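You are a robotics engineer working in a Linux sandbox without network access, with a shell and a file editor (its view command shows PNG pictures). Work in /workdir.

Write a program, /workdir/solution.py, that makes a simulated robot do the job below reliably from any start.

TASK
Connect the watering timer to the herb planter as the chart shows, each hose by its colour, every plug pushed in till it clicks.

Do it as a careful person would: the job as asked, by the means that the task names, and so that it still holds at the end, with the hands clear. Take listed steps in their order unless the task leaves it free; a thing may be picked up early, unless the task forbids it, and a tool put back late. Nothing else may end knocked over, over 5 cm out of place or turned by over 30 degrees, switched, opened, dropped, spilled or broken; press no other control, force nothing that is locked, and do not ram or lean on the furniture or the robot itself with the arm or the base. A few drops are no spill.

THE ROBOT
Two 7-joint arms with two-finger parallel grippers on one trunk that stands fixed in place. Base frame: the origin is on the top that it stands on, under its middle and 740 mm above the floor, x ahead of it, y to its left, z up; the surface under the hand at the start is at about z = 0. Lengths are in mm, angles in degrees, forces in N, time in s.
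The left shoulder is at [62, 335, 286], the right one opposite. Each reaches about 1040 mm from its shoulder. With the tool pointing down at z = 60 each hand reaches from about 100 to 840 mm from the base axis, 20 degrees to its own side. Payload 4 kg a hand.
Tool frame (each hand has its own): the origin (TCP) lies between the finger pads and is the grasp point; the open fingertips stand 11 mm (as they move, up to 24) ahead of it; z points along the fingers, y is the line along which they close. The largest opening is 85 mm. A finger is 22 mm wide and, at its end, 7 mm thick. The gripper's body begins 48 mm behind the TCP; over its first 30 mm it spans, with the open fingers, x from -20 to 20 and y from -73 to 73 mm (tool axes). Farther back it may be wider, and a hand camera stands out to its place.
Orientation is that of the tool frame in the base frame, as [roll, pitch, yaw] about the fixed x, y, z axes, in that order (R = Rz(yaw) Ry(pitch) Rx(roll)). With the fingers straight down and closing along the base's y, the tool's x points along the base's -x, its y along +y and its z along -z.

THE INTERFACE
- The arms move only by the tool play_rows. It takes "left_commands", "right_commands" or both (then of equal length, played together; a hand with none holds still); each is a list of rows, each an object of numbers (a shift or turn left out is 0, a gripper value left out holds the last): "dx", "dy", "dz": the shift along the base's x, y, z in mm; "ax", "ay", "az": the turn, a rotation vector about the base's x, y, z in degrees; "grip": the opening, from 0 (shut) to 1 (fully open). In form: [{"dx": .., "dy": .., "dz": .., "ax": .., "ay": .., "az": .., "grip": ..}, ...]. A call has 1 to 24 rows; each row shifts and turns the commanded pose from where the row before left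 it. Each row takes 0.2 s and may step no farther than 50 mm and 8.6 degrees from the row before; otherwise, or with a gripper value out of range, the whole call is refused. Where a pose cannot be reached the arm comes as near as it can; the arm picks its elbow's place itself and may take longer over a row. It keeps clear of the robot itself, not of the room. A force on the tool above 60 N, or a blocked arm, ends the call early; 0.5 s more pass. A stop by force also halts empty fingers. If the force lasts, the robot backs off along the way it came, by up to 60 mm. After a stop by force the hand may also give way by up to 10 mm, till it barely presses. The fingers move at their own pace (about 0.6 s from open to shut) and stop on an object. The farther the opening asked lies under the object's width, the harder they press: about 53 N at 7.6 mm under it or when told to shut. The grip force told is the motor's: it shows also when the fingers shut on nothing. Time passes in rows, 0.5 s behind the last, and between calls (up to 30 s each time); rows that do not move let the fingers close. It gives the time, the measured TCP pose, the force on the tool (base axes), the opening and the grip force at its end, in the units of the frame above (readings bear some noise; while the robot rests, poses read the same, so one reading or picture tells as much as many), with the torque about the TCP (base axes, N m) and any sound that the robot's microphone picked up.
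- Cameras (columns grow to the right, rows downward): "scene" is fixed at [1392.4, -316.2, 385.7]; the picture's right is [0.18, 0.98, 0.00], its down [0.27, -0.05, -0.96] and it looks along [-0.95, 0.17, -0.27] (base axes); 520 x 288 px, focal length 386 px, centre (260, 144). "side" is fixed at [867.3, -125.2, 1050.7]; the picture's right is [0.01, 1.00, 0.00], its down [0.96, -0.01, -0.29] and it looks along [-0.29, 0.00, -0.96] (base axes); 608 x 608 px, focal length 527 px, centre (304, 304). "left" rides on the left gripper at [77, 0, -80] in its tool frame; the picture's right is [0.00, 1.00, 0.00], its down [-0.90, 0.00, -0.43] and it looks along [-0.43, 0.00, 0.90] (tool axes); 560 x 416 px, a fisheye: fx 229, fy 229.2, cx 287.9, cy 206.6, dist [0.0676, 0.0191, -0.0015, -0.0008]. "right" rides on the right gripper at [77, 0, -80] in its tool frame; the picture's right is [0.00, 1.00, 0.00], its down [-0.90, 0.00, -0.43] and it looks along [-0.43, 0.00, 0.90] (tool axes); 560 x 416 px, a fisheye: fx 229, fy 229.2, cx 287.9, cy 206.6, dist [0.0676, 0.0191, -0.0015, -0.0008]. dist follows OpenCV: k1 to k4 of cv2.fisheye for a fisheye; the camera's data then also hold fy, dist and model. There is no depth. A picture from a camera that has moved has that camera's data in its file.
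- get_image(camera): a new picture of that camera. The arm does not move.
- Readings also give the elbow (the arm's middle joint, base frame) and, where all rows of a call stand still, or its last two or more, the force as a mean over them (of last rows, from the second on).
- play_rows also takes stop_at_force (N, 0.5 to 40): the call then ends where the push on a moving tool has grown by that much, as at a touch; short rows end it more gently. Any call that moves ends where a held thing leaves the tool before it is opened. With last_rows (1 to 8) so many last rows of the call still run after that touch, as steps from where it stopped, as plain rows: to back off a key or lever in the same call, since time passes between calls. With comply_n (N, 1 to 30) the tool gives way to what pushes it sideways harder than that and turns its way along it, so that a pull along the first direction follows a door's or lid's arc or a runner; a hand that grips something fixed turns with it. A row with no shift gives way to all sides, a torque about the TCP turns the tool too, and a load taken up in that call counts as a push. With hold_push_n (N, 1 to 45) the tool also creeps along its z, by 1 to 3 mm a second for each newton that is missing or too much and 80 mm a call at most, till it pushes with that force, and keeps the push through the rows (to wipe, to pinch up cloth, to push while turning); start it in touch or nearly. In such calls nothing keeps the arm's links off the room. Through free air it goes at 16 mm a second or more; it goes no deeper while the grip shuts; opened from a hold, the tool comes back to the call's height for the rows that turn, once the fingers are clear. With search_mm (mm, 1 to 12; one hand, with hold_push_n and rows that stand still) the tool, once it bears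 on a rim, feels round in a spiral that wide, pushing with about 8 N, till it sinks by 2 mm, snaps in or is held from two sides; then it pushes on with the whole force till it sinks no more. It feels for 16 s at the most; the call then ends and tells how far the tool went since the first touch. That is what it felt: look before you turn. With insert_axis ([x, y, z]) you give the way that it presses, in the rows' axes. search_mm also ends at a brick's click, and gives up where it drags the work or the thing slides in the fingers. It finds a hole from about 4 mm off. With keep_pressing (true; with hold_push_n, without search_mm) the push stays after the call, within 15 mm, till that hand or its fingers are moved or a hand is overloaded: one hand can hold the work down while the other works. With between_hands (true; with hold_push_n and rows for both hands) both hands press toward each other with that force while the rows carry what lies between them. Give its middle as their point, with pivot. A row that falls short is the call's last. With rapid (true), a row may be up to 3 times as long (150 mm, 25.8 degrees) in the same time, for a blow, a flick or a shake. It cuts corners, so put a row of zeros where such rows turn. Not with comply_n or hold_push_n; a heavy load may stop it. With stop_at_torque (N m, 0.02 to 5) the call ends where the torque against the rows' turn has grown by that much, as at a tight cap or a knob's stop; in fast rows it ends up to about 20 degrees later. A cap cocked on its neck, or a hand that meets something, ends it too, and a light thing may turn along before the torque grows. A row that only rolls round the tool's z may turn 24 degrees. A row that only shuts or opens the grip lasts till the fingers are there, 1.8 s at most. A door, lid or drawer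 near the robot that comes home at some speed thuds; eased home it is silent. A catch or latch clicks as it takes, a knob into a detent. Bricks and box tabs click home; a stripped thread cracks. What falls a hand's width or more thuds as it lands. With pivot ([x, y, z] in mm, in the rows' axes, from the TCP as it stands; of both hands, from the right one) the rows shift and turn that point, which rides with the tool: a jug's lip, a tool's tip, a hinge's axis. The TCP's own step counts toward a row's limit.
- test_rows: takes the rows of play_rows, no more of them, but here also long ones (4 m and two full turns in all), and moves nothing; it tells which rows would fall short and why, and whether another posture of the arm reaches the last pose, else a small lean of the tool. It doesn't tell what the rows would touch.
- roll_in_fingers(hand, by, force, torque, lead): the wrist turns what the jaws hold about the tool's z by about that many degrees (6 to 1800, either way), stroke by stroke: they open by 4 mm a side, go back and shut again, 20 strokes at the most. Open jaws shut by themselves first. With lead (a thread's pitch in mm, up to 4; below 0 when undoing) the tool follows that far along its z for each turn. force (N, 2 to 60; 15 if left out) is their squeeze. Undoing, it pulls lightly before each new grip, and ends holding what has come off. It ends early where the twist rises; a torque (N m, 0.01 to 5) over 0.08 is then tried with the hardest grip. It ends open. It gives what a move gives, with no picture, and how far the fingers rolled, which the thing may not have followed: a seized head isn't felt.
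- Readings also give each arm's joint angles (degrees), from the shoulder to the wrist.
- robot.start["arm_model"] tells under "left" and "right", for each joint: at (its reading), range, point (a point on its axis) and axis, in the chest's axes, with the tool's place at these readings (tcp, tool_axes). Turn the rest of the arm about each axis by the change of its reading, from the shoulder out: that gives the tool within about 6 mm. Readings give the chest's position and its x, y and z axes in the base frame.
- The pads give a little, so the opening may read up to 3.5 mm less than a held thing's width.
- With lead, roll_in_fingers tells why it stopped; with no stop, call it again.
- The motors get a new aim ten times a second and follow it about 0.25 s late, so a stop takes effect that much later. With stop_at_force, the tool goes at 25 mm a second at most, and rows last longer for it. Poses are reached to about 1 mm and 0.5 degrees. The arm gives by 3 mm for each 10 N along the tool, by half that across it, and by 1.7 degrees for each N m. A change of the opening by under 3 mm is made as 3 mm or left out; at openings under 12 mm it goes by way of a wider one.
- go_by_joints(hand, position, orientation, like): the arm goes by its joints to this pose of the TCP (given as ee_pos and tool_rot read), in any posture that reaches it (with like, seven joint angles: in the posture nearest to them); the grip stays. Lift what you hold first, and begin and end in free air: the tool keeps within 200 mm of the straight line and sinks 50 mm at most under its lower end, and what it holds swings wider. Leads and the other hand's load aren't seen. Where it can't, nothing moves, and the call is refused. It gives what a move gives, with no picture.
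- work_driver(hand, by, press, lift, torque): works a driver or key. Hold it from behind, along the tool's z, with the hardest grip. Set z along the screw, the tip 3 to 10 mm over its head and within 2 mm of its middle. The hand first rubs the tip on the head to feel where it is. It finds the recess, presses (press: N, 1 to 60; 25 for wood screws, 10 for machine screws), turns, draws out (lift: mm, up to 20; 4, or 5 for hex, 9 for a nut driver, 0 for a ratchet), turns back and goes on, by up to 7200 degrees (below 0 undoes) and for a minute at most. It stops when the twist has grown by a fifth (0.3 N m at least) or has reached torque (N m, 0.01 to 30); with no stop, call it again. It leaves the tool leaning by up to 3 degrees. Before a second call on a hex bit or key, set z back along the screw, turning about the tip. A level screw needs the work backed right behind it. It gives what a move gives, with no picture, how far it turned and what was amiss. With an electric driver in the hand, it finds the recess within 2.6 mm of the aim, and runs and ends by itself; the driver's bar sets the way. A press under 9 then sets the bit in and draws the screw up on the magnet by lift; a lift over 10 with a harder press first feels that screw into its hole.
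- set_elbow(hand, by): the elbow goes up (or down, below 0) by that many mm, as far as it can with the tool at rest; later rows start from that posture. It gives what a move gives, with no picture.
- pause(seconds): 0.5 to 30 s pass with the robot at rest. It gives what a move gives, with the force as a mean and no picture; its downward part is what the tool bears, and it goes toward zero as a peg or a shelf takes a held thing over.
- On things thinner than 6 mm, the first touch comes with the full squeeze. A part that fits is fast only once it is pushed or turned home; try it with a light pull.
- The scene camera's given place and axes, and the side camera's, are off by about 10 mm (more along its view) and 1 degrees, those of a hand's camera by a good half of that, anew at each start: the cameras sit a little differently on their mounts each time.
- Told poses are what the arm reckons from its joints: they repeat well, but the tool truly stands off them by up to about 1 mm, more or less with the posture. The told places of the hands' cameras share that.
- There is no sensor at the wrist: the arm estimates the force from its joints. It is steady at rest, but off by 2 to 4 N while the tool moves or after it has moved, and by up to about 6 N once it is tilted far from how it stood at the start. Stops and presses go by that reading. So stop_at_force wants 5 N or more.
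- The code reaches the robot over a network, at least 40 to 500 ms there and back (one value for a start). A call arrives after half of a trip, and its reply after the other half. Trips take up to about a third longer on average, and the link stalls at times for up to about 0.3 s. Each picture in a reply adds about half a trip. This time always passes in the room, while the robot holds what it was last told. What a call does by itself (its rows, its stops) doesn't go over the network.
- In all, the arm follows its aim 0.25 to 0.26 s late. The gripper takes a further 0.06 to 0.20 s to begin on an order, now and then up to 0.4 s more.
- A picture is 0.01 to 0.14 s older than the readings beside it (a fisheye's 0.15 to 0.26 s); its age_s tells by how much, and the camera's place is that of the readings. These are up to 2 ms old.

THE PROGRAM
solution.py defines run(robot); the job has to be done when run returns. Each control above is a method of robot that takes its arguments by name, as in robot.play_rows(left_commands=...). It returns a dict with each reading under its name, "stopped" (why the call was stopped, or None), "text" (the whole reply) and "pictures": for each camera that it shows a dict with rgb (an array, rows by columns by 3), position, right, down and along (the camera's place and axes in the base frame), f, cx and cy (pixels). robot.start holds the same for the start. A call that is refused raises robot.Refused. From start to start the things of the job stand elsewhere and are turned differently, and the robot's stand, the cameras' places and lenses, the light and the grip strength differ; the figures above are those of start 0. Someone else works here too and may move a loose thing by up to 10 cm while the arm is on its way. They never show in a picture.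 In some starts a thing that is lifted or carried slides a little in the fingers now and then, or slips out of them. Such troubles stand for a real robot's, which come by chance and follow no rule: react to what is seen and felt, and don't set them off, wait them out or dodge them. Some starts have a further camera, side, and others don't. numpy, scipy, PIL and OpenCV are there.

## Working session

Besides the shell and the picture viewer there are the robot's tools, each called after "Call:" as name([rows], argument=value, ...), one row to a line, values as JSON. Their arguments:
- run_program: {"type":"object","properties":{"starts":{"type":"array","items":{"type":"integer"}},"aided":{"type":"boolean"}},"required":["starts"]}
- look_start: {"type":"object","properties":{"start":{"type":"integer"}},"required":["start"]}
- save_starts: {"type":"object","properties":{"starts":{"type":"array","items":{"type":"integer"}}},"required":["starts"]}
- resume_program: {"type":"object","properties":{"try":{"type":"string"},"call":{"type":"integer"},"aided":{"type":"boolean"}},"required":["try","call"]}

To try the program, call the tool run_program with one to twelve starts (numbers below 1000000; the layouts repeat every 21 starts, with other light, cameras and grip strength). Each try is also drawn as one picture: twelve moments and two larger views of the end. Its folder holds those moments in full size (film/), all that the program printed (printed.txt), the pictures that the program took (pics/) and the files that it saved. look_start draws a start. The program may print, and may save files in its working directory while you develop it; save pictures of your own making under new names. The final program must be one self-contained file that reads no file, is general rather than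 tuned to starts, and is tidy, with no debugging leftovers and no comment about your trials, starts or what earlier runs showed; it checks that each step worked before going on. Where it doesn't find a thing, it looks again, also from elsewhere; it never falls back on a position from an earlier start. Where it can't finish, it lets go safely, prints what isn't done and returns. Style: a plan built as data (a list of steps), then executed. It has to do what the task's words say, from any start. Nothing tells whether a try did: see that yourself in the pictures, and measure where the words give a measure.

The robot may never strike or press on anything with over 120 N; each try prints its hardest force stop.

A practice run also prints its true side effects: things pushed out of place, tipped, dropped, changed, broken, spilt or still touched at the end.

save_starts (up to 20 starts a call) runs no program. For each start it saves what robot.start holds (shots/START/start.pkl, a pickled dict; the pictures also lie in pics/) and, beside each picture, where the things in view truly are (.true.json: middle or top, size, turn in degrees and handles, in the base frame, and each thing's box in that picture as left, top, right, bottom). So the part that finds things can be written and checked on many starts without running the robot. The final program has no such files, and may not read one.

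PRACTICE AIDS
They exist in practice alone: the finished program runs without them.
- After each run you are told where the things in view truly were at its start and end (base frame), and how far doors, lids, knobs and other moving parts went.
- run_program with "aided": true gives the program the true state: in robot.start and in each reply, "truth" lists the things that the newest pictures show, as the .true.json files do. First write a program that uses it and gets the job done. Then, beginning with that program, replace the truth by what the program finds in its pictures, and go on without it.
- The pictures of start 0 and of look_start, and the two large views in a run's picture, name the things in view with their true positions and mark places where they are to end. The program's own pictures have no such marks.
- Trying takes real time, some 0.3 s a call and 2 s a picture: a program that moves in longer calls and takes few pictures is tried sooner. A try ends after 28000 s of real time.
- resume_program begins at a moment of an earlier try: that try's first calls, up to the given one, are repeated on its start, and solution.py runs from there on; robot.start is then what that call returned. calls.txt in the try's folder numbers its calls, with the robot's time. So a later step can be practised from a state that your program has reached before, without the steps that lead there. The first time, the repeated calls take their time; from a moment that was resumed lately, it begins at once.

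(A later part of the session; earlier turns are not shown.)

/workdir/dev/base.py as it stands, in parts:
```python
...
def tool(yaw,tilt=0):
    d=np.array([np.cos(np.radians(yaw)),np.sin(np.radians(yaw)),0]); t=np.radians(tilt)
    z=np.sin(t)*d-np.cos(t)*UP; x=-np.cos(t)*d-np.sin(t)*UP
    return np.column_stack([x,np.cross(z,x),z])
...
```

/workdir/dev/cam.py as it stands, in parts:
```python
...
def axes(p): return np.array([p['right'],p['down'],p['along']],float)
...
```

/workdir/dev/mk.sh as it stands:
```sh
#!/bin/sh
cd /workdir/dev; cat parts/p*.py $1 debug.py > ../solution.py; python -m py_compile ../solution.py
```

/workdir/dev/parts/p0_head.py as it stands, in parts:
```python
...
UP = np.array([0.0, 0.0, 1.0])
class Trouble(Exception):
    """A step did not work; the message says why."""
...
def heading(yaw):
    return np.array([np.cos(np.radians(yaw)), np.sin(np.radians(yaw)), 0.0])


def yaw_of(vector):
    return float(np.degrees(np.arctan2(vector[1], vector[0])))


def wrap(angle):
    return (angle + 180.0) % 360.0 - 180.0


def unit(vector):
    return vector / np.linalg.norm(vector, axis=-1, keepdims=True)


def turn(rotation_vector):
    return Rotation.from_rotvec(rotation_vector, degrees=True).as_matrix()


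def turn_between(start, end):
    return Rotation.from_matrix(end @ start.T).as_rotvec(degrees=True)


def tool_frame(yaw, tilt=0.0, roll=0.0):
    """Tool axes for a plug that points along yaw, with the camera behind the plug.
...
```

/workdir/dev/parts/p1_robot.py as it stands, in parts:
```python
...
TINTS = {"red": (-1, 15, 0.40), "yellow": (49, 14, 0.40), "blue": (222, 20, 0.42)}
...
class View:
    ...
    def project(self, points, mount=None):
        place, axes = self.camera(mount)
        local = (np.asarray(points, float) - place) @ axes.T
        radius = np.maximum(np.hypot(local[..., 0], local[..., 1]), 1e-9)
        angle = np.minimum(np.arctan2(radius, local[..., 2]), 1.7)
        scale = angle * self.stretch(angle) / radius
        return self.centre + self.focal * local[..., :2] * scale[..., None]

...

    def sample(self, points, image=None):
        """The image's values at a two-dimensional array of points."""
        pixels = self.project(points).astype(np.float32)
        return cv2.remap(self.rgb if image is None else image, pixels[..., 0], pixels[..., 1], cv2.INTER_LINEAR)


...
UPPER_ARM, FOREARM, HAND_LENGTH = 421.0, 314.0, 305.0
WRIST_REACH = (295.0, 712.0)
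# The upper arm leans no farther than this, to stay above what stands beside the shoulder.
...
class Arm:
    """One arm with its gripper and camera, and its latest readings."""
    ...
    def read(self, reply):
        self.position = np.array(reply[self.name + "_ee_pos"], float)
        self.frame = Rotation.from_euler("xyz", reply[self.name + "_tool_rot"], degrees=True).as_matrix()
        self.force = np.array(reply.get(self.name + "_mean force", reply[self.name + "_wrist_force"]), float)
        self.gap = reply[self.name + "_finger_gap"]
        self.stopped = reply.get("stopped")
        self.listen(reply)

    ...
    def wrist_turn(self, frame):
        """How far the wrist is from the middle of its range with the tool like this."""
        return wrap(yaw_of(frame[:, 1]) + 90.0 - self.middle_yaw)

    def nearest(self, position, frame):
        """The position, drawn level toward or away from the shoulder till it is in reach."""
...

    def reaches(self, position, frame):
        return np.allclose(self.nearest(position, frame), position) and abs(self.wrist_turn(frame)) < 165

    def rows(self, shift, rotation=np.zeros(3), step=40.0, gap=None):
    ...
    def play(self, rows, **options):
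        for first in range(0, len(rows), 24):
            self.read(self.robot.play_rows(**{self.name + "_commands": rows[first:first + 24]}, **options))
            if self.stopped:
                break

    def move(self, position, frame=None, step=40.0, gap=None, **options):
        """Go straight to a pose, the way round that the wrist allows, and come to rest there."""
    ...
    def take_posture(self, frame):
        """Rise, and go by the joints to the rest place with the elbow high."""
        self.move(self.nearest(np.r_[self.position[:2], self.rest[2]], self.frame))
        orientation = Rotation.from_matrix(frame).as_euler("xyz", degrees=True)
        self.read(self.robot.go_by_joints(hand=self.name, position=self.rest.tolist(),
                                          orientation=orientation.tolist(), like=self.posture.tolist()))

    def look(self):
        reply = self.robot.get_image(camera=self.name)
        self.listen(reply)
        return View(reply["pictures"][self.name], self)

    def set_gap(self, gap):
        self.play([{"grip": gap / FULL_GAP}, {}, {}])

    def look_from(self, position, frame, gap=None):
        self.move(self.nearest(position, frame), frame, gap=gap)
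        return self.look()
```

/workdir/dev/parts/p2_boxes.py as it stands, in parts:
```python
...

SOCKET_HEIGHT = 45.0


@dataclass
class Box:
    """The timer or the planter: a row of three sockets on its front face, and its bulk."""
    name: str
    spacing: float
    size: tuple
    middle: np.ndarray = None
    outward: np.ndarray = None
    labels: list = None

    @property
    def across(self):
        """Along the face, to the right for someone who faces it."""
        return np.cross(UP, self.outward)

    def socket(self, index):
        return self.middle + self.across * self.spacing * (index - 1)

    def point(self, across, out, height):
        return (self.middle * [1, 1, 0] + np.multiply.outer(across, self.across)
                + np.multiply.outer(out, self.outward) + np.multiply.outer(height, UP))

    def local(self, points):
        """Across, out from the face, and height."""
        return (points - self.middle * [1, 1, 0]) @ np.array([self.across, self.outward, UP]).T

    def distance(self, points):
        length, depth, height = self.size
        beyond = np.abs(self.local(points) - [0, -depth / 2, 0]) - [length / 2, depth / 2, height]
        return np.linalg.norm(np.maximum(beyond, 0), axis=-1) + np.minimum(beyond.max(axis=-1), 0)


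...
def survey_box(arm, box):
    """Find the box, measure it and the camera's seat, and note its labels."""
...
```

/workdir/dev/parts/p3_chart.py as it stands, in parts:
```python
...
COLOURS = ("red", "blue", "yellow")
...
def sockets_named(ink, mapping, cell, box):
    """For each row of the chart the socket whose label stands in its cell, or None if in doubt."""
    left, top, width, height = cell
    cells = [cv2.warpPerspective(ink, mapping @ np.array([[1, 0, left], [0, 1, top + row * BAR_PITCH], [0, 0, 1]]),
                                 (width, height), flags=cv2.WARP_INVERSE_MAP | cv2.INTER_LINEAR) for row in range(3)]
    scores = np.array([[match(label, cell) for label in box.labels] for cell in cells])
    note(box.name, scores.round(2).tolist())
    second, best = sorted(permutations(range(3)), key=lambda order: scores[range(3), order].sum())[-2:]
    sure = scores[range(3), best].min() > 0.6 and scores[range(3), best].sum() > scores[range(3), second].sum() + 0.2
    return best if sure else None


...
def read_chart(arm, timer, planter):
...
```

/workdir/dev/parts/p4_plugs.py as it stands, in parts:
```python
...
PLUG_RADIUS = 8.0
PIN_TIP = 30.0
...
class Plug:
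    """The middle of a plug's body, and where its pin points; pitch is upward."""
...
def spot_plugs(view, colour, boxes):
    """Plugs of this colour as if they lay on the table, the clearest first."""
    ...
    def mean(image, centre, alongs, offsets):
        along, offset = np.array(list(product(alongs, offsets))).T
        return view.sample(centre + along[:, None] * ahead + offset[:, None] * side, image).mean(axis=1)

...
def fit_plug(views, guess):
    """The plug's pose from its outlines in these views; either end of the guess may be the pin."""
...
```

```bash
cd /workdir/dev; python - <<'E'
p='parts/p1_robot.py'; s=open(p).read()
s=s.replace("yaw_of(frame[:, 1]) + 90.0 - self.middle_yaw","yaw_of(frame[:, 1]) - 90.0 - self.middle_yaw")
s=s.replace("WRIST_REACH = (295.0, 712.0)","WRIST_REACH = (270.0, 712.0)")
s=s.replace('''            if self.stopped:
                break
''','''            if self.stopped and "stop_at_force" not in options:
                raise Trouble(f"the {self.name} arm was {self.stopped}")
            if self.stopped:
                break
''')
s=s.replace('''    @property
    def coloured(self):
        if "any" not in self.tints:
            self.tints["any"] = np.minimum(sum(self.tint(name) for name in TINTS), 1.0)
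        return self.tints["any"]

''','')
s=s.replace('''    def sample(self, points, image=None):
        """The image's values at a two-dimensional array of points."""
        pixels = self.project(points).astype(np.float32)
        return cv2.remap(self.rgb if image is None else image, pixels[..., 0], pixels[..., 1], cv2.INTER_LINEAR)
''','''    def sample(self, points, image=None):
        """The image's values at a two-dimensional array of points."""
        pixels = self.project(points).astype(np.float32)
        return cv2.remap(self.rgb if image is None else image, pixels[..., 0], pixels[..., 1], cv2.INTER_LINEAR)
''')
s=s.replace('''    def reaches(self, position, frame):
        return np.allclose(self.nearest(position, frame), position) and abs(self.wrist_turn(frame)) < 165
''','''    def reaches(self, position, frame):
        return np.linalg.norm(self.nearest(position, frame) - position) < 0.1 and abs(self.wrist_turn(frame)) < 170
''')
open(p,'w').write(s)
p='parts/p3_chart.py'; s=open(p).read()
s=s.replace("min() > 0.6 and","min() > 0.72 and").replace("note(box.name, scores.round(2).tolist())","note(box.name, (scores * 100).astype(int).tolist())")
open(p,'w').write(s)
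p='parts/p2_boxes.py'; s=open(p).read()
s=s.replace("SOCKET_HEIGHT = 45.0\n","SOCKET_HEIGHT = 45.0\n# The table's edge runs this far out from the faces of the boxes.\nTABLE_EDGE = 240.0\n")
open(p,'w').write(s)
E
cat > parts/p5_hands.py <<'E'
# ---------------------------------------------------------------- ways to take hold

FINGERTIP = 23.5
# The bulk of the nearly shut gripper, the wrist and the camera, as corner points in the tool's axes.
HAND_BULK = np.array(
    [(sx * x, sy * y, z) for x, y, z in ((11, 22, 23), (11, 22, -12), (14, 46, -28), (18, 57, -50), (20, 66, -66),
                                         (20, 66, -82), (40, 18, -95), (44, 20, -150), (20, 46, -150))
     for sx in (-1, 1) for sy in (-1, 1)]
    + [(x, y, z) for x in (60, 98) for y in (-24, 24) for z in (-72, -130)], float)
# Heights for the fingertips: just over the table, and just over a hose that lies on it.
OVER_TABLE, OVER_HOSE = 1.2, 6.8


@dataclass
class Hold:
    """Where the plug sits between the pads: its middle in the tool's axes, and the tool's tilt to it."""
    colour: str
    x: float
    z: float
    slant: float

    @classmethod
    def of(cls, plug, position, frame):
        centre, axis = (plug.centre - position) @ frame, plug.axis @ frame
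        return cls(plug.colour, centre[0], centre[2], np.degrees(np.arctan2(axis[2], -axis[0])))

    def point(self, along, up=0.0):
        """A point of the plug in the tool's axes."""
        cos, sin = np.cos(np.radians(self.slant)), np.sin(np.radians(self.slant))
        return np.array([self.x - along * cos - up * sin, 0.0, self.z + along * sin - up * cos])

    @property
    def tip(self):
        return self.point(PIN_TIP)

    @property
    def firm(self):
        """Whether the pads have enough of the body to push it, and leave its front free."""
        return -1.5 < self.x * -1 < 10.0 and self.z < FINGERTIP - 0.3


@dataclass
class Grasp:
    position: np.ndarray
    frame: np.ndarray
    gap: float
    away: np.ndarray
    cost: float


@dataclass
class Sweep:
    start: np.ndarray
    frame: np.ndarray
    shift: np.ndarray
    cost: float


def clearance(position, frame, boxes):
    bulk = position + HAND_BULK @ frame.T
    return min(box.distance(bulk).min() for box in boxes)


def crowding(points, plug, views):
    """How many of the points lie in another hose: they look tinted from every side."""
    points = points[plug.distance(points) > 10.5]
    if not len(points):
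        return 0
    tinted = [sum(view.sample(points[None], view.tint(colour)) for colour in COLOURS if colour != plug.colour)
              for view in views]
    return int((np.min(tinted, axis=0) > 0.5).sum())


def finger_room(grasp):
    """Points that the fingers pass on their way down to the grasp."""
    side = np.arange(10.0, grasp.gap / 2 + 8.5, 2.0)
    tips = grasp.position + np.array(list(product(np.linspace(-11, 11, 7), np.r_[side, -side], [FINGERTIP]))) @ grasp.frame.T
    return np.vstack([tips + up * grasp.away for up in (1.5, 6, 13, 22, 32)])


def grasps(plug, box):
    """Ways to set the fingers round the plug, or round its hose just behind it."""
    for tilt, roll in product((15, 20, 11, 30, 0, 42), (0, 8, -8)):
        frame, away = tool_frame(plug.yaw, tilt, roll), turn(heading(plug.yaw) * roll) @ UP
        for gap, along, lowest in product((28, 22), (-3, 1, -8, 7, -13, 12, -36), (OVER_TABLE, OVER_HOSE)):
            tip = plug.centre + along * plug.axis + 5.0 * frame[:, 2]
            corner = tip[2] - 11.0 * abs(frame[2, 0]) - (gap / 2 + 7.0) * abs(frame[2, 1])
            lift = max(lowest - corner, 0.0) / away[2] * (box.local(tip)[1] < TABLE_EDGE + 18)
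            if lift < (4.3 if along > -20 else 2.0):
                cost = (abs(tilt - plug.pitch - 15) / 15 + abs(roll) / 8 + abs(along + 3) / 5
                        + (28 - gap) / 10 + lift / 4)
                yield Grasp(tip + lift * away - FINGERTIP * frame[:, 2], frame, gap, away, cost)


def sweeps(plug, box, boxes):
    """Ways to slide the plug over the table with the fingertips, set behind it or on top of it."""
    side = heading(plug.yaw + 90)
    for way, turned in product((side, -side, box.outward), (False, True)):
        frame = tool_frame(yaw_of(way), -15) if turned else tool_frame(yaw_of(-way), 15)
        behind = PLUG_RADIUS + 4 + PIN_TIP * abs(way @ plug.axis)
        for onto in range(0, 22, 2):
            corner = np.r_[plug.centre[:2], OVER_HOSE] + (onto - behind) * way
            start = corner - 11.0 * frame[:, 0] * np.sign(frame[:, 0] @ way) - FINGERTIP * frame[:, 2]
            if clearance(start, frame, boxes) > 2.5:
                yield from (Sweep(start, frame, (length + 4 - onto) * way, length / 50 + onto / 8 + 0.3 * turned)
                            for length in (28, 45, 65, 90))
                break


def marks_seen(view, hold):
    """Where the body's front edge and the sleeve's foot are seen along the tool's x, or None."""
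    x, y = np.meshgrid(np.arange(-70.0, 50.0, 0.2), np.arange(-6.0, 6.1, 1.0))
    points = view.tcp + np.stack([x, y, np.full_like(x, hold.z)], -1) @ view.tool.T
    tint = view.sample(points, view.tint(hold.colour))
    bright = view.sample(points[5:8], view.hsv[..., 2]).mean(axis=0)
    wide = np.flatnonzero((tint > 0.5).mean(axis=0) > 0.8)
    if len(wide) < 10:
        return None
    front = inside = wide[0]
    while front > 0 and tint[:, front].max() > 0.5:
        front -= 1
    rear = slice(inside, inside + 190)
    darkest = inside + np.argmin(bright[rear])
    level = (bright[darkest] + np.median(bright[max(darkest - 45, 0):darkest - 20])) / 2
    foot = darkest - np.argmax(bright[darkest::-1] > level)
    return x[0, [front, foot]]


E
cat > parts/p6_job.py <<'E'
# ---------------------------------------------------------------- the steps

SEATED = 16.5
SAFE_HEIGHT, CARRY_HEIGHT = 150.0, 92.0
TRIES = 9


@dataclass
class Step:
    """One end of a hose into one socket."""
    colour: str
    box: Box
    socket: int
    arm: Arm
    done: bool = False
    trouble: str = "it was not tried"

    @property
    def mouth(self):
        return self.box.socket(self.socket)

    def pose(self, hold, out, up=0.0):
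        """The tool's pose with the held plug's tip this far out from the socket and above it."""
        frame = tool_frame(yaw_of(-self.box.outward), hold.slant)
        return self.mouth + out * self.box.outward + up * UP - frame @ hold.tip, frame

    def __str__(self):
        return f"the {self.colour} hose into the {('left', 'middle', 'right')[self.socket]} socket of the {self.box.name}"


def crossing(sights):
    """The point nearest to the rays from each view through its point."""
    across = [np.eye(3) - np.outer(*[unit(point - view.place)] * 2) for view, point in sights]
    return np.linalg.solve(sum(across), sum(part @ view.place for part, (view, _) in zip(across, sights)))


def settled(plug):
    """The plug, put exactly flat on the table if it was measured to lie about so."""
    if abs(plug.centre[2] - PLUG_RADIUS) < 3.0 and abs(plug.pitch) < 6:
        return Plug(plug.colour, np.r_[plug.centre[:2], PLUG_RADIUS], plug.yaw, 0.0, plug.misfit)
    return plug


def push_home(step, hold):
    """Push the held plug into the socket, keeping it straight, till it clicks."""
    arm, outward, across = step.arm, step.box.outward, step.box.across
    frame = step.pose(hold, 0)[1]

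    def nudge(shift, lean=0.0):
        rotation = turn_between(arm.frame, frame) + lean * across
        shift = shift - np.cross(np.radians(rotation), arm.frame @ hold.tip)
        arm.play(arm.rows(shift / 2, rotation / 2) * 2)

    def tip_miss(aim):
        miss = aim - arm.position - arm.frame @ hold.tip
        return miss @ outward, miss - (miss @ outward) * outward

    def load():
        push = (arm.force - rest) @ outward
        return push, arm.force - rest - push * outward

    def unload():
        for _ in range(6):
            push, sideways = load()
            if np.linalg.norm(arm.force - rest) < 5:
                break
            nudge(0.5 * push * outward + 0.12 * sideways, -0.06 * push)

    arm.clicked = False
    for right, up in ((0, 0), (0, 2.5), (0, -2.5), (2.2, 0), (-2.2, 0)):
        aim = step.mouth + right * across + up * UP
        for _ in range(4):
            depth, aside = tip_miss(aim)
            if abs(depth + 3) < 1.5 and np.linalg.norm(aside) < 0.4:
                break
            nudge(aside + (depth + 3) * outward)
        rest = arm.force
        for _ in range(45):
            (depth, aside), (push, sideways) = tip_miss(aim), load()
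            skew = turn_between(arm.frame, frame)
            note("push", "d %.1f u %.1f z %.1f | pitch %.1f yaw %.1f roll %.1f | Fn %.1f Fu %.1f Fz %.1f" % (
                depth, aside @ across, aside[2], skew @ across, skew[2], skew @ outward, push, sideways @ across, sideways[2]))
            if arm.clicked or push > (13 if depth < 3 else 52) or depth > 20:
                break
            if depth < 3:
                nudge(0.7 * aside - 3 * outward)
            else:
                nudge(0.12 * sideways - 2.5 * outward, 0.27)
        unload()
        if arm.clicked or depth >= 3:
            break
    if not arm.clicked:
        arm.move(*step.pose(hold, 15), step=4)
        raise Trouble("the plug did not click")


class Job:
    def __init__(self, robot):
        self.left, self.right = Arm(robot, "left"), Arm(robot, "right")
        self.timer, self.planter = Box("timer", 60.0, (198, 100, 100)), Box("planter", 110.0, (362, 130, 190))
        self.boxes, self.plan = [self.timer, self.planter], []

    def along(self, box):
        """The way along the face that leads away from the other box."""
        other = self.planter if box is self.timer else self.timer
        return -np.sign(box.local(other.middle)[0]) * box.across

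    def rise(self, arm):
        if arm.position[2] < SAFE_HEIGHT - 5:
            arm.move(np.r_[arm.position[:2], SAFE_HEIGHT])

    def park(self, arm):
        if np.linalg.norm(arm.position - arm.rest) > 10:
            self.rise(arm)
            arm.move(arm.rest, tool_frame(-135, 10))

    def make_way_for(self, arm):
        self.park(self.left if arm is self.right else self.right)
        self.rise(arm)

    def is_loose(self, step, view, plug):
        """Whether a plug seen in this view is free, and is the end meant for the step's box."""
        ray = unit(plug.centre - view.place)
        seats = [other.mouth + SEATED * other.box.outward for other in self.plan
                 if other.done and other.colour == step.colour]
        if any(np.linalg.norm(np.cross(seat - view.place, ray)) < 22 for seat in seats):
            return False
        own_half = (plug.centre - (self.timer.middle + self.planter.middle) / 2) @ self.along(step.box) > 0
        return -70 < step.box.local(plug.centre)[1] < 420 and (own_half or bool(seats))

    def find_plug(self, step):
        """Look along the table for the step's plug, and measure it from two sides."""
        arm, box, along = step.arm, step.box, self.along(step.box)
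        frame = tool_frame(yaw_of(along), 10)
        for aside, out in ((90, 120), (-70, 130), (60, 250), (220, 90), (-120, 260), (-230, 130)):
            view = arm.look_from(box.point(0, out, 230) + aside * along, frame, gap=28)
            spotted = [plug for plug in spot_plugs(view, step.colour, self.boxes) if self.is_loose(step, view, plug)]
            for rough in spotted[:2]:
                across, out, _ = box.local(rough.centre)
                views = [arm.look_from(box.point(across, place, SAFE_HEIGHT) - 10 * along, frame)
                         for place in (max(out, 20) + 70, max(out - 60, 35))]
                sights = [(view, rough.centre)]
                for near in views:
                    again = [plug.centre for plug in spot_plugs(near, step.colour, self.boxes)
                             if np.linalg.norm(plug.centre - rough.centre) < 45]
                    sights += [(near, centre) for centre in again[:1]]
                if len(sights) == 3:
                    rough.centre = crossing(sights)
                plug = fit_plug(views, rough)
                note("fit", plug, box.local(plug.centre))
                if plug.misfit < 0.25:
                    return plug, views
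        raise Trouble("its plug was not found")

    def suits_socket(self, step, hold):
        """Whether a plug that is held like this can be pushed in."""
        return (hold.firm and 5 < hold.slant < 33 and clearance(*step.pose(hold, -15), self.boxes) > 1
                and all(step.arm.reaches(*step.pose(hold, *place)) for place in ((30, 28), (10, 0), (-15, 0))))

    def choose_grasp(self, step, plug, views):
        """The best grasp in reach that is clear of the boxes and the other hoses, or None."""
        best = None
        for grasp in sorted(grasps(plug, step.box), key=lambda grasp: grasp.cost):
            if best and grasp.cost >= best.cost:
                break
            if (all(step.arm.reaches(grasp.position + up * grasp.away, grasp.frame) for up in (0, 60))
                    and clearance(grasp.position, grasp.frame, self.boxes) > 4):
                crowd = crowding(finger_room(grasp), plug, views)
                grasp.cost += crowd / 2 + 5 * (not self.suits_socket(step, Hold.of(plug, grasp.position, grasp.frame)))
                if crowd < 4 and (not best or grasp.cost < best.cost):
                    best = grasp
        return best

    def place_cost(self, step, place, yaw, plug, views):
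        """How ill a place on the table suits the plug: near a face, the edge or a hose, or out of reach."""
        out, frame = step.box.local(place)[1], tool_frame(yaw, 15)
        room = np.array([place * [1, 1, 0] + along * heading(yaw) + aside * heading(yaw + 90) + 3 * UP
                         for along, aside in product(range(-20, 21, 8), range(-24, 25, 3))])
        return (max(85 - out, 0, out - 175) / 8 + min(crowding(room, plug, views), 24) / 6
                + 4 * (not step.arm.reaches(np.r_[place[:2], 26] - 15 * frame[:, 0], frame)))

    def sweep_clear(self, step, plug, views):
        """Slide a plug that can't be gripped to where it can."""
        arm = step.arm
        ways = [sweep for sweep in sweeps(plug, step.box, self.boxes)
                if all(arm.reaches(sweep.start + shift, sweep.frame) for shift in (0, sweep.shift, 60 * UP))]
        if not ways:
            raise Trouble("there is no room for the hand at its plug")
        sweep = min(ways, key=lambda way: way.cost + self.place_cost(step, plug.centre + way.shift, plug.yaw, plug, views))
        note("SWEEP", step.box.local(sweep.start), sweep.shift @ np.array([step.box.across, step.box.outward]).T, sweep.cost)
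        self.rise(arm)
        arm.move(arm.nearest(np.r_[sweep.start[:2], SAFE_HEIGHT], sweep.frame), sweep.frame, gap=13)
        arm.move(sweep.start + 28 * UP, sweep.frame)
        arm.move(sweep.start, sweep.frame, step=4, stop_at_force=6)
        note("landed", arm.position - sweep.start, arm.force)
        if arm.stopped:
            arm.move(arm.position - 1.5 * UP)
        arm.move(arm.position + sweep.shift, step=5, stop_at_force=18)
        arm.move(arm.position + 30 * UP - 3 * unit(sweep.shift), step=12)

    def look_closely(self, step, plug, views, grasp):
        """Hover over the plug as for the grasp, and measure it once more."""
        arm = step.arm
        arm.move(arm.nearest(np.r_[grasp.position[:2], SAFE_HEIGHT], grasp.frame), grasp.frame, gap=grasp.gap)
        views = views + [arm.look_from(grasp.position + 45 * grasp.away, grasp.frame)]
        plug = fit_plug(views, plug)
        note("refit", plug)
        if plug.misfit > 0.25:
            raise Trouble("its plug is no longer where it was seen")
        return settled(plug), views

    def take(self, arm, plug, grasp):
        """Grip the plug and return how it sits in the fingers."""
        note("grasp", grasp)
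        arm.move(grasp.position + 24 * grasp.away, grasp.frame, gap=grasp.gap)
        arm.move(grasp.position, grasp.frame, step=6, stop_at_force=10)
        if np.linalg.norm(arm.position - grasp.position) > 3.0:
            raise Trouble("a finger came down on something beside its plug")
        arm.set_gap(0)
        note("gap", arm.gap, arm.position - grasp.position, arm.force)
        if arm.gap < 2.0:
            raise Trouble("the fingers shut on nothing")
        return Hold.of(plug, arm.position, arm.frame)

    def lift(self, step):
        """Lift what is held and bring it away from the face, where the hand is free to turn."""
        arm = step.arm
        back = 10 * unit(arm.frame[:, 0] * [1, 1, 0])
        arm.move(np.r_[arm.position[:2], max(CARRY_HEIGHT, arm.position[2] + 15)] + back, step=15)
        across, out, height = step.box.local(arm.position)
        if out < 60:
            arm.move(step.box.point(across, 70, height), step=20)

    def lay_down(self, step, hold, plug, views):
        """Lay the held plug on a free part of the table, to take it anew."""
        arm, box, along = step.arm, step.box, self.along(step.box)
        yaw = yaw_of(along) + np.clip(wrap(plug.yaw - yaw_of(along)), -40, 40)
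        frame = tool_frame(yaw, np.clip(hold.slant, 0, 35))
        places = [(box.point(box.local(plug.centre)[0], out, 0) - back * along, abs(out - 120) / 60 + back / 70)
                  for out, back in product(range(85, 180, 15), (0, 35, 70, 110))]
        place = min(places, key=lambda entry: entry[1] + self.place_cost(step, entry[0], yaw, plug, views))[0]
        note("LAY", box.local(place), yaw)
        under = [frame @ point for point in (hold.tip, hold.point(15, -PLUG_RADIUS), [11, 0, FINGERTIP], [-11, 0, FINGERTIP])]
        position = place - (frame @ hold.point(0)) * [1, 1, 0] + (2.0 - min(point[2] for point in under)) * UP
        if arm.position[2] < CARRY_HEIGHT - 5:
            self.lift(step)
        arm.move(arm.nearest(np.r_[position[:2], CARRY_HEIGHT], frame), frame, step=25)
        arm.move(arm.nearest(position + 22 * UP, frame), frame, step=15)
        arm.move(arm.nearest(position, frame), frame, step=5, stop_at_force=7)

    def let_go(self, arm):
        arm.set_gap(28)
        if arm.position[2] < SAFE_HEIGHT - 35:
            arm.move(arm.position + 30 * UP + 5 * unit(arm.frame[:, 0] * [1, 1, 0]), step=12)
        self.rise(arm)

    def insert(self, step, hold):
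        """Carry the gripped plug to its socket, see that it has not slid, and push it in."""
        arm = step.arm
        if not (14.0 < arm.gap < 18.5 and self.suits_socket(step, hold)):
            raise Trouble("its plug could only be taken in a grip that does not suit the socket")
        TAG[0] = "shut"
        before = marks_seen(arm.look(), hold)
        self.lift(step)
        arm.move(*step.pose(hold, 30, 28), step=25)
        arm.move(*step.pose(hold, 10), step=12)
        TAG[0] = "front"
        after = marks_seen(arm.look(), hold)
        TAG[0] = ""
        note("hold", hold, before, after, arm.gap, held_truth(arm))
        if before is None or after is None:
            raise Trouble("its plug is not seen between the fingers")
        push_home(step, hold)

    def connect(self, step):
        """One try at a step; if the plug can't go in yet, it is left where the next try finds it better."""
        self.make_way_for(step.arm)
        plug, views = self.find_plug(step)
        plug = settled(plug)
        grasp = self.choose_grasp(step, plug, views)
        if grasp:
            plug, views = self.look_closely(step, plug, views, grasp)
            grasp = self.choose_grasp(step, plug, views)
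        if not grasp:
            self.sweep_clear(step, plug, views)
            raise Trouble("its plug lay too close to something else")
        hold = self.take(step.arm, plug, grasp)
        try:
            self.insert(step, hold)
        except Trouble:
            if step.arm.gap > 2.0:
                self.lay_down(step, hold, plug, views)
            raise

    def work_on(self, step):
        for _ in range(TRIES):
            try:
                self.connect(step)
                step.done = True
            except Trouble as trouble:
                step.trouble = str(trouble)
                note("TROUBLE", trouble)
            self.let_go(step.arm)
            if step.done:
                return

    def make_plan(self):
        """Find the boxes and read the chart; each box is filled from the side that faces the other."""
        for arm in (self.left, self.right):
            arm.take_posture(tool_frame(-135, 10))
        TAG[0] = "box"
        for arm, box in ((self.left, self.planter), (self.right, self.timer)):
            self.make_way_for(arm)
            survey_box(arm, box)
            note(box.middle, yaw_of(box.outward), arm.mount)
        TAG[0] = "chart"
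        rows = read_chart(self.right, self.timer, self.planter)
        TAG[0] = ""
        for column, (arm, box) in enumerate(((self.right, self.timer), (self.left, self.planter)), start=1):
            steps = [Step(row[0], box, row[column], arm) for row in rows]
            self.plan += sorted(steps, key=lambda step: step.mouth @ self.along(box))


E
cat > x_job.py <<'E'
def note(*a):
    def f(x):
        if isinstance(x,Plug): return f'{x.colour} {x.centre} y{x.yaw:.1f} p{x.pitch:.1f} m{x.misfit:.2f}'
        if isinstance(x,Hold): return f'(x{x.x:.1f} z{x.z:.1f} s{x.slant:.1f} mid{x.point(7.5)[[0,2]]})'
        if isinstance(x,Grasp): return f'tilt {np.degrees(np.arcsin(-x.frame[2,0])):.0f} roll {np.degrees(np.arccos(x.away[2])):.0f} gap {x.gap} z {x.position[2]:.1f} cost {x.cost:.1f}'
        if isinstance(x,(float,np.floating)): return '%.2f'%x
        return str(x)
    print(f'[{CALLS[-1][0] if CALLS else 0}]',*map(f,a))
def held_truth(arm):
    T=[t for t in (arm.robot.truth or []) if t['name'].endswith('plug')]
    if not T: return ''
    t=min(T,key=lambda t:np.linalg.norm(t['centre']-arm.position))
    return 'true',(t['centre']-arm.position)@arm.frame,t.get('tilt'),t.get('yaw')
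def run(robot):
    j=Job(robot); j.make_plan()
    for s in j.plan:
        note('STEP',s); j.work_on(s)
    TAG[0]='seat'
    for arm,box in ((j.left,j.planter),(j.right,j.timer)):
        j.make_way_for(arm)
        for s in j.plan:
            if s.box is box: arm.look_from(s.mouth*[1,1,0]+75*box.outward+SAFE_HEIGHT*UP-10*j.along(box),tool_frame(yaw_of(j.along(box)),10))
    j.park(j.right)
    print('RESULT',[s.done for s in j.plan])
E
./mk.sh x_job.py && echo ok
```

```text
ok
```

Call:
run_program(starts=[4,16], aided=true)

```text
start 4: the program ran to its end; ended at 558 s after 356 calls; force stops 0; side effects: none; picture: runs/014_start4/film.png
truly, at the start (base frame, mm): red hose middle [375.0, -78.0, 5.0]; red hose plug middle [595.0, -290.0, 8.0], turned -133.0 degrees; red hose plug middle [153.0, 132.0, 8.0], turned -132.0 degrees; blue hose middle [481.0, -155.0, 3.0]; blue hose plug middle [702.0, -363.0, 8.0], turned -135.0 degrees; blue hose plug middle [230.0, 18.0, 8.0], turned -123.0 degrees; yellow hose middle [324.0, -146.0, 3.0]; yellow hose plug middle [527.0, -376.0, 8.0], turned -139.0 degrees; yellow hose plug middle [121.0, 84.0, 8.0], turned -139.0 degrees; watering chart middle [288.0, -511.0, 133.0], turned 145.0 degrees
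truly, at the end (base frame, mm): red hose middle [477.0, -179.0, 17.0]; red hose plug middle [536.0, -411.0, 45.0], turned 135.0 degrees; red hose plug middle [254.0, -128.0, 45.0], turned -45.0 degrees; blue hose middle [411.0, -135.0, 22.0]; blue hose plug middle [494.0, -369.0, 45.0], turned 136.0 degrees; blue hose plug middle [176.0, -50.0, 45.0], turned -45.0 degrees; yellow hose middle [505.0, -156.0, 19.0]; yellow hose plug middle [452.0, -326.0, 45.0], turned 66.0 degrees; yellow hose plug middle [331.0, -206.0, 45.0], turned 120.0 degrees; watering chart middle [288.0, -511.0, 133.0], turned 145.0 degrees
[58] STOPPED stopped in row 7 (right hand): the force on the tool changed by as much as was asked; the commanded pose now lies on the row's line, as f
[61] TROUBLE its plug lay too close to something else
[75] TROUBLE its plug lay too close to something else
RESULT [True, True, True, True, True, True]
left lowest elbow (530.1, 343); right lowest elbow (515.0, 42);

start 16: the program ran to its end; ended at 458 s after 320 calls; force stops 0; side effects: none; picture: runs/014_start16/film.png
truly, at the start (base frame, mm): red hose middle [404.0, -230.0, 5.0]; red hose plug middle [616.0, -445.0, 8.0], turned -129.0 degrees; red hose plug middle [194.0, -14.0, 8.0], turned -125.0 degrees; blue hose middle [469.0, -107.0, 3.0]; blue hose plug middle [695.0, -314.0, 8.0], turned -132.0 degrees; blue hose plug middle [242.0, 100.0, 8.0], turned -132.0 degrees; yellow hose middle [465.0, -273.0, 3.0]; yellow hose plug middle [700.0, -469.0, 8.0], turned -130.0 degrees; yellow hose plug middle [223.0, -86.0, 8.0], turned -125.0 degrees; watering chart middle [277.0, -581.0, 133.0], turned 123.0 degrees
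truly, at the end (base frame, mm): red hose middle [478.0, -182.0, 17.0]; red hose plug middle [536.0, -411.0, 45.0], turned 135.0 degrees; red hose plug middle [254.0, -128.0, 45.0], turned -45.0 degrees; blue hose middle [415.0, -133.0, 24.0]; blue hose plug middle [494.0, -369.0, 45.0], turned 136.0 degrees; blue hose plug middle [176.0, -51.0, 45.0], turned -46.0 degrees; yellow hose middle [390.0, -110.0, 14.0]; yellow hose plug middle [452.0, -326.0, 45.0], turned 135.0 degrees; yellow hose plug middle [131.0, -2.0, 8.0], turned -99.0 degrees
[164] TROUBLE there is no room for the hand at its plug
[171] TROUBLE there is no room for the hand at its plug
[178] TROUBLE there is no room for the hand at its plug
[185] TROUBLE there is no room for the hand at its plug
[192] TROUBLE there is no room for the hand at its plug
[199] TROUBLE there is no room for the hand at its plug
[206] TROUBLE there is no room for the hand at its plug
[213] TROUBLE there is no room for the hand at its plug
[220] TROUBLE there is no room for the hand at its plug
[231] STOPPED stopped in row 9 (left hand): the force on the tool changed by as much as was asked; the commanded pose now lies on the row's line, as f
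[234] TROUBLE its plug lay too close to something else
RESULT [True, True, True, False, True, True]
left lowest elbow (531.2, 307); right lowest elbow (515.0, 38);
```

```bash
cd /workdir; grep -v "push d" runs/014_start4/notes.txt | cut -c1-170; echo; grep -v "push d" runs/014_start16/notes.txt | sed -n '25,200p' | cut -c1-170
```

```text
[27] [ 247.5 -134.3   45.4] 44.92 [ 6.9 -6.8  4.3  0.5  0.1 -0.4]
[46] [ 488.2 -374.8   45.9] 44.65 [-0.7 -1.3  4.8  0.   0.1 -0.2]
[48] timer [[95, 47, 60], [63, 96, 62], [67, 67, 95]]
[48] planter [[46, 92, 30], [43, 50, 95], [94, 42, 32]]
[48] STEP the yellow hose into the right socket of the timer
[54] fit yellow [ 523.1 -369.7   10.2] y-49.0 p-1.0 m0.04 [-20.8  28.4  10.2]
[54] SWEEP [-20.4  21.9  32.3] [-3.8 58.9] 2.55
   [58] STOPPED stopped in row 7 (right hand): the force on the tool changed by as much as was asked; the commanded pose now lies on the row's line, as far along as the t
[58] landed [ 0.1 -0.1 10.3] [-1.9 -2.1  1.5]
[61] TROUBLE its plug lay too close to something else
[69] fit yellow [ 533.6 -362.2    9.6] y-46.3 p1.8 m0.06 [-22.9  41.2   9.6]
[69] SWEEP [-22.6  24.6  32.3] [-0.8 49. ] 0.90
[73] landed [-0.6 -0.3 -1.1] [-1.4 -1.3  1.8]
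[75] TROUBLE its plug lay too close to something else
[83] fit yellow [ 565.4 -325.4   10.3] y-32.1 p2.6 m0.07 [-19.1  89.7  10.3]
[86] refit yellow [ 565.4 -325.4   10.1] y-32.5 p1.5 m0.08
[86] grasp tilt 15 roll 0 gap 28 z 26.7 cost 0.2
[90] gap 16.00 [ 0.4 -0.3  0.4] [-1.2 -1.1  1.3]
[94] hold (x-2.1 z20.3 s15.0 mid[-9.3 22.3]) [-28.4   4.2] [-29.    4.2] 16.00 ('true', array([-9.4, -0.5, 20.5]), 93, 64.0)
   [133] heard snap
[140] STEP the blue hose into the middle socket of the timer
[145] fit blue [ 697.7 -359.3    9. ] y-44.8 p1.9 m0.01 [-136.2  159.9    9. ]
[148] refit blue [ 697.7 -359.2    9. ] y-44.8 p0.6 m0.03
[148] grasp tilt 15 roll 0 gap 28 z 26.7 cost 0.2
[152] gap 16.00 [0.4 0.4 0.3] [-0.1  0.   0.2]
[156] hold (x-2.7 z20.4 s14.9 mid[-9.9 22.3]) [-25.4   3.8] [-26.2   3.2] 16.00 ('true', array([-8.8, -0.7, 21.7]), 90, 135.0)
   [175] heard snap
[180] STEP the red hose into the left socket of the timer
[185] fit red [ 591.1 -284.9    9.9] y-43.6 p2.6 m0.04 [ -8.4 136.4   9.9]
[188] refit red [ 591.1 -285.     9.6] y-43.8 p1.0 m0.04
[188] grasp tilt 15 roll 0 gap 28 z 26.7 cost 0.2
[192] gap 16.00 [0.2 0.5 0.1] [-1.2 -1.3  1.5]
[196] hold (x-2.9 z20.2 s14.8 mid[-10.2  22.1]) [-25.4   9.8] [-26.2   4.2] 16.00 ('true', array([-9.4, -0.4, 22. ]), 90, 135.0)
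   [211] heard snap
[216] STEP the yellow hose into the left socket of the planter
[222] fit yellow [128.9  97.    8.3] y138.0 p-0.9 m0.04 [247.5  79.4   8.3]
[225] refit yellow [129.   97.1   8.5] y137.9 p-0.9 m0.07
[225] grasp tilt 15 roll 0 gap 28 z 26.7 cost 0.2
[229] gap 17.20 [-0.3 -0.4  0.2] [0.5 0.1 0.3]
[233] hold (x-2.6 z20.3 s15.2 mid[-9.8 22.3]) [-25.4   4. ] [-27.   3.] 17.20 ('true', array([-9.1,  0.4, 21.4]), 90, 135.0)
   [253] heard snap
[261] STEP the red hose into the middle socket of the planter
[266] fit red [265.   39.    9.1] y143.2 p1.4 m0.05 [110.4 134.8   9.1]
[269] refit red [265.  39.   9.] y143.2 p0.7 m0.05
[269] grasp tilt 15 roll 0 gap 28 z 26.7 cost 0.2
[273] gap 16.40 [ 0.1 -0.1  1. ] [ 0.2 -1.8  1.9]
[277] hold (x-2.6 z21.1 s14.9 mid[-9.9 23. ]) [-24.8   4.6] [-26.    3.6] 16.40 ('true', array([-8.8,  0.5, 22.4]), 90, -45.0)
   [297] heard snap
[304] STEP the blue hose into the right socket of the planter
[309] fit blue [236.8  16.    8.5] y150.7 p1.7 m0.02 [114.   98.6   8.5]
[312] refit blue [236.8  15.9   8.8] y150.2 p0.4 m0.11
[312] grasp tilt 15 roll 0 gap 28 z 26.7 cost 0.2
[316] gap 16.80 [0.1 0.3 0.2] [ 1.7 -1.6  2.1]
[320] hold (x-2.6 z20.3 s15.0 mid[-9.8 22.2]) [-25.4   3. ] [-27.4   3. ] 16.80 ('true', array([-9.7, -0.1, 21.1]), 90, -45.0)
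   [336] heard snap
RESULT [True, True, True, True, True, True]

   [153] heard snap
[158] STEP the yellow hose into the left socket of the planter
[164] fit yellow [159.9 -32.3   9.4] y128.1 p-0.7 m0.03 [133.8  10.1   9.4]
[164] TROUBLE there is no room for the hand at its plug
[171] fit yellow [160.1 -32.2   9.2] y128.2 p-0.3 m0.03 [133.7  10.3   9.2]
[171] TROUBLE there is no room for the hand at its plug
[178] fit yellow [159.4 -31.7   8.1] y127.9 p0.1 m0.03 [134.5  10.1   8.1]
[178] TROUBLE there is no room for the hand at its plug
[185] fit yellow [160.  -32.2   9.2] y128.1 p-0.4 m0.03 [133.7  10.2   9.2]
[185] TROUBLE there is no room for the hand at its plug
[192] fit yellow [159.  -32.2   7.5] y128.1 p-0.3 m0.03 [134.4   9.5   7.5]
[192] TROUBLE there is no room for the hand at its plug
[199] fit yellow [159.  -31.8   7. ] y127.7 p0.9 m0.03 [134.7   9.8   7. ]
[199] TROUBLE there is no room for the hand at its plug
[206] fit yellow [158.8 -31.9   6.7] y128.1 p-0.2 m0.03 [134.8   9.6   6.7]
[206] TROUBLE there is no room for the hand at its plug
[213] fit yellow [159.3 -32.    8.5] y128.2 p0.3 m0.03 [134.4   9.9   8.5]
[213] TROUBLE there is no room for the hand at its plug
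[220] fit yellow [160.  -32.3   9.5] y128.0 p-0.7 m0.03 [133.7  10.2   9.5]
[220] TROUBLE there is no room for the hand at its plug
[222] STEP the red hose into the middle socket of the planter
[227] fit red [198.4 -16.2   8.4] y140.1 p2.1 m0.01 [118.   48.8   8.4]
[227] SWEEP [116.5  32.3  32.3] [ 4.5 48.8] 0.90
   [231] STOPPED stopped in row 9 (left hand): the force on the tool changed by as much as was asked; the commanded pose now lies on the row's line, as far along as the t
[231] landed [0.2 0.2 1.7] [-0.4  1.   3.2]
[234] TROUBLE its plug lay too close to something else
[242] fit red [228.9  21.1   8.5] y129.4 p1.5 m0.02 [123.   96.7   8.5]
[245] refit red [229.   21.1   8.5] y129.2 p0.5 m0.02
[245] grasp tilt 15 roll 0 gap 28 z 26.7 cost 0.2
[249] gap 17.20 [ 0.2 -0.3  0.2] [ 1.6 -0.4 -0.3]
[253] hold (x-2.9 z20.4 s15.3 mid[-10.1  22.4]) [-23.8   5.2] [-24.6   5. ] 17.20 ('true', array([-9.1,  0.6, 21.6]), 90, -46.0)
   [267] heard snap
[271] STEP the blue hose into the right socket of the planter
[276] fit blue [247.5  96.3   7.7] y137.8 p2.8 m0.01 [163.2 162.8   7.7]
[279] refit blue [247.5  96.2   7.9] y137.7 p1.0 m0.03
[279] grasp tilt 15 roll 0 gap 28 z 26.7 cost 0.2
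[283] gap 17.20 [ 0.1 -0.5  0.2] [ 0.7 -0.8  0.3]
[287] hold (x-3.0 z20.4 s14.9 mid[-10.3  22.3]) [-23.6   5.6] [-25.2   4.8] 17.20 ('true', array([-8.8,  0.4, 21.4]), 90, -46.0)
   [301] heard snap
RESULT [True, True, True, False, True, True]
```

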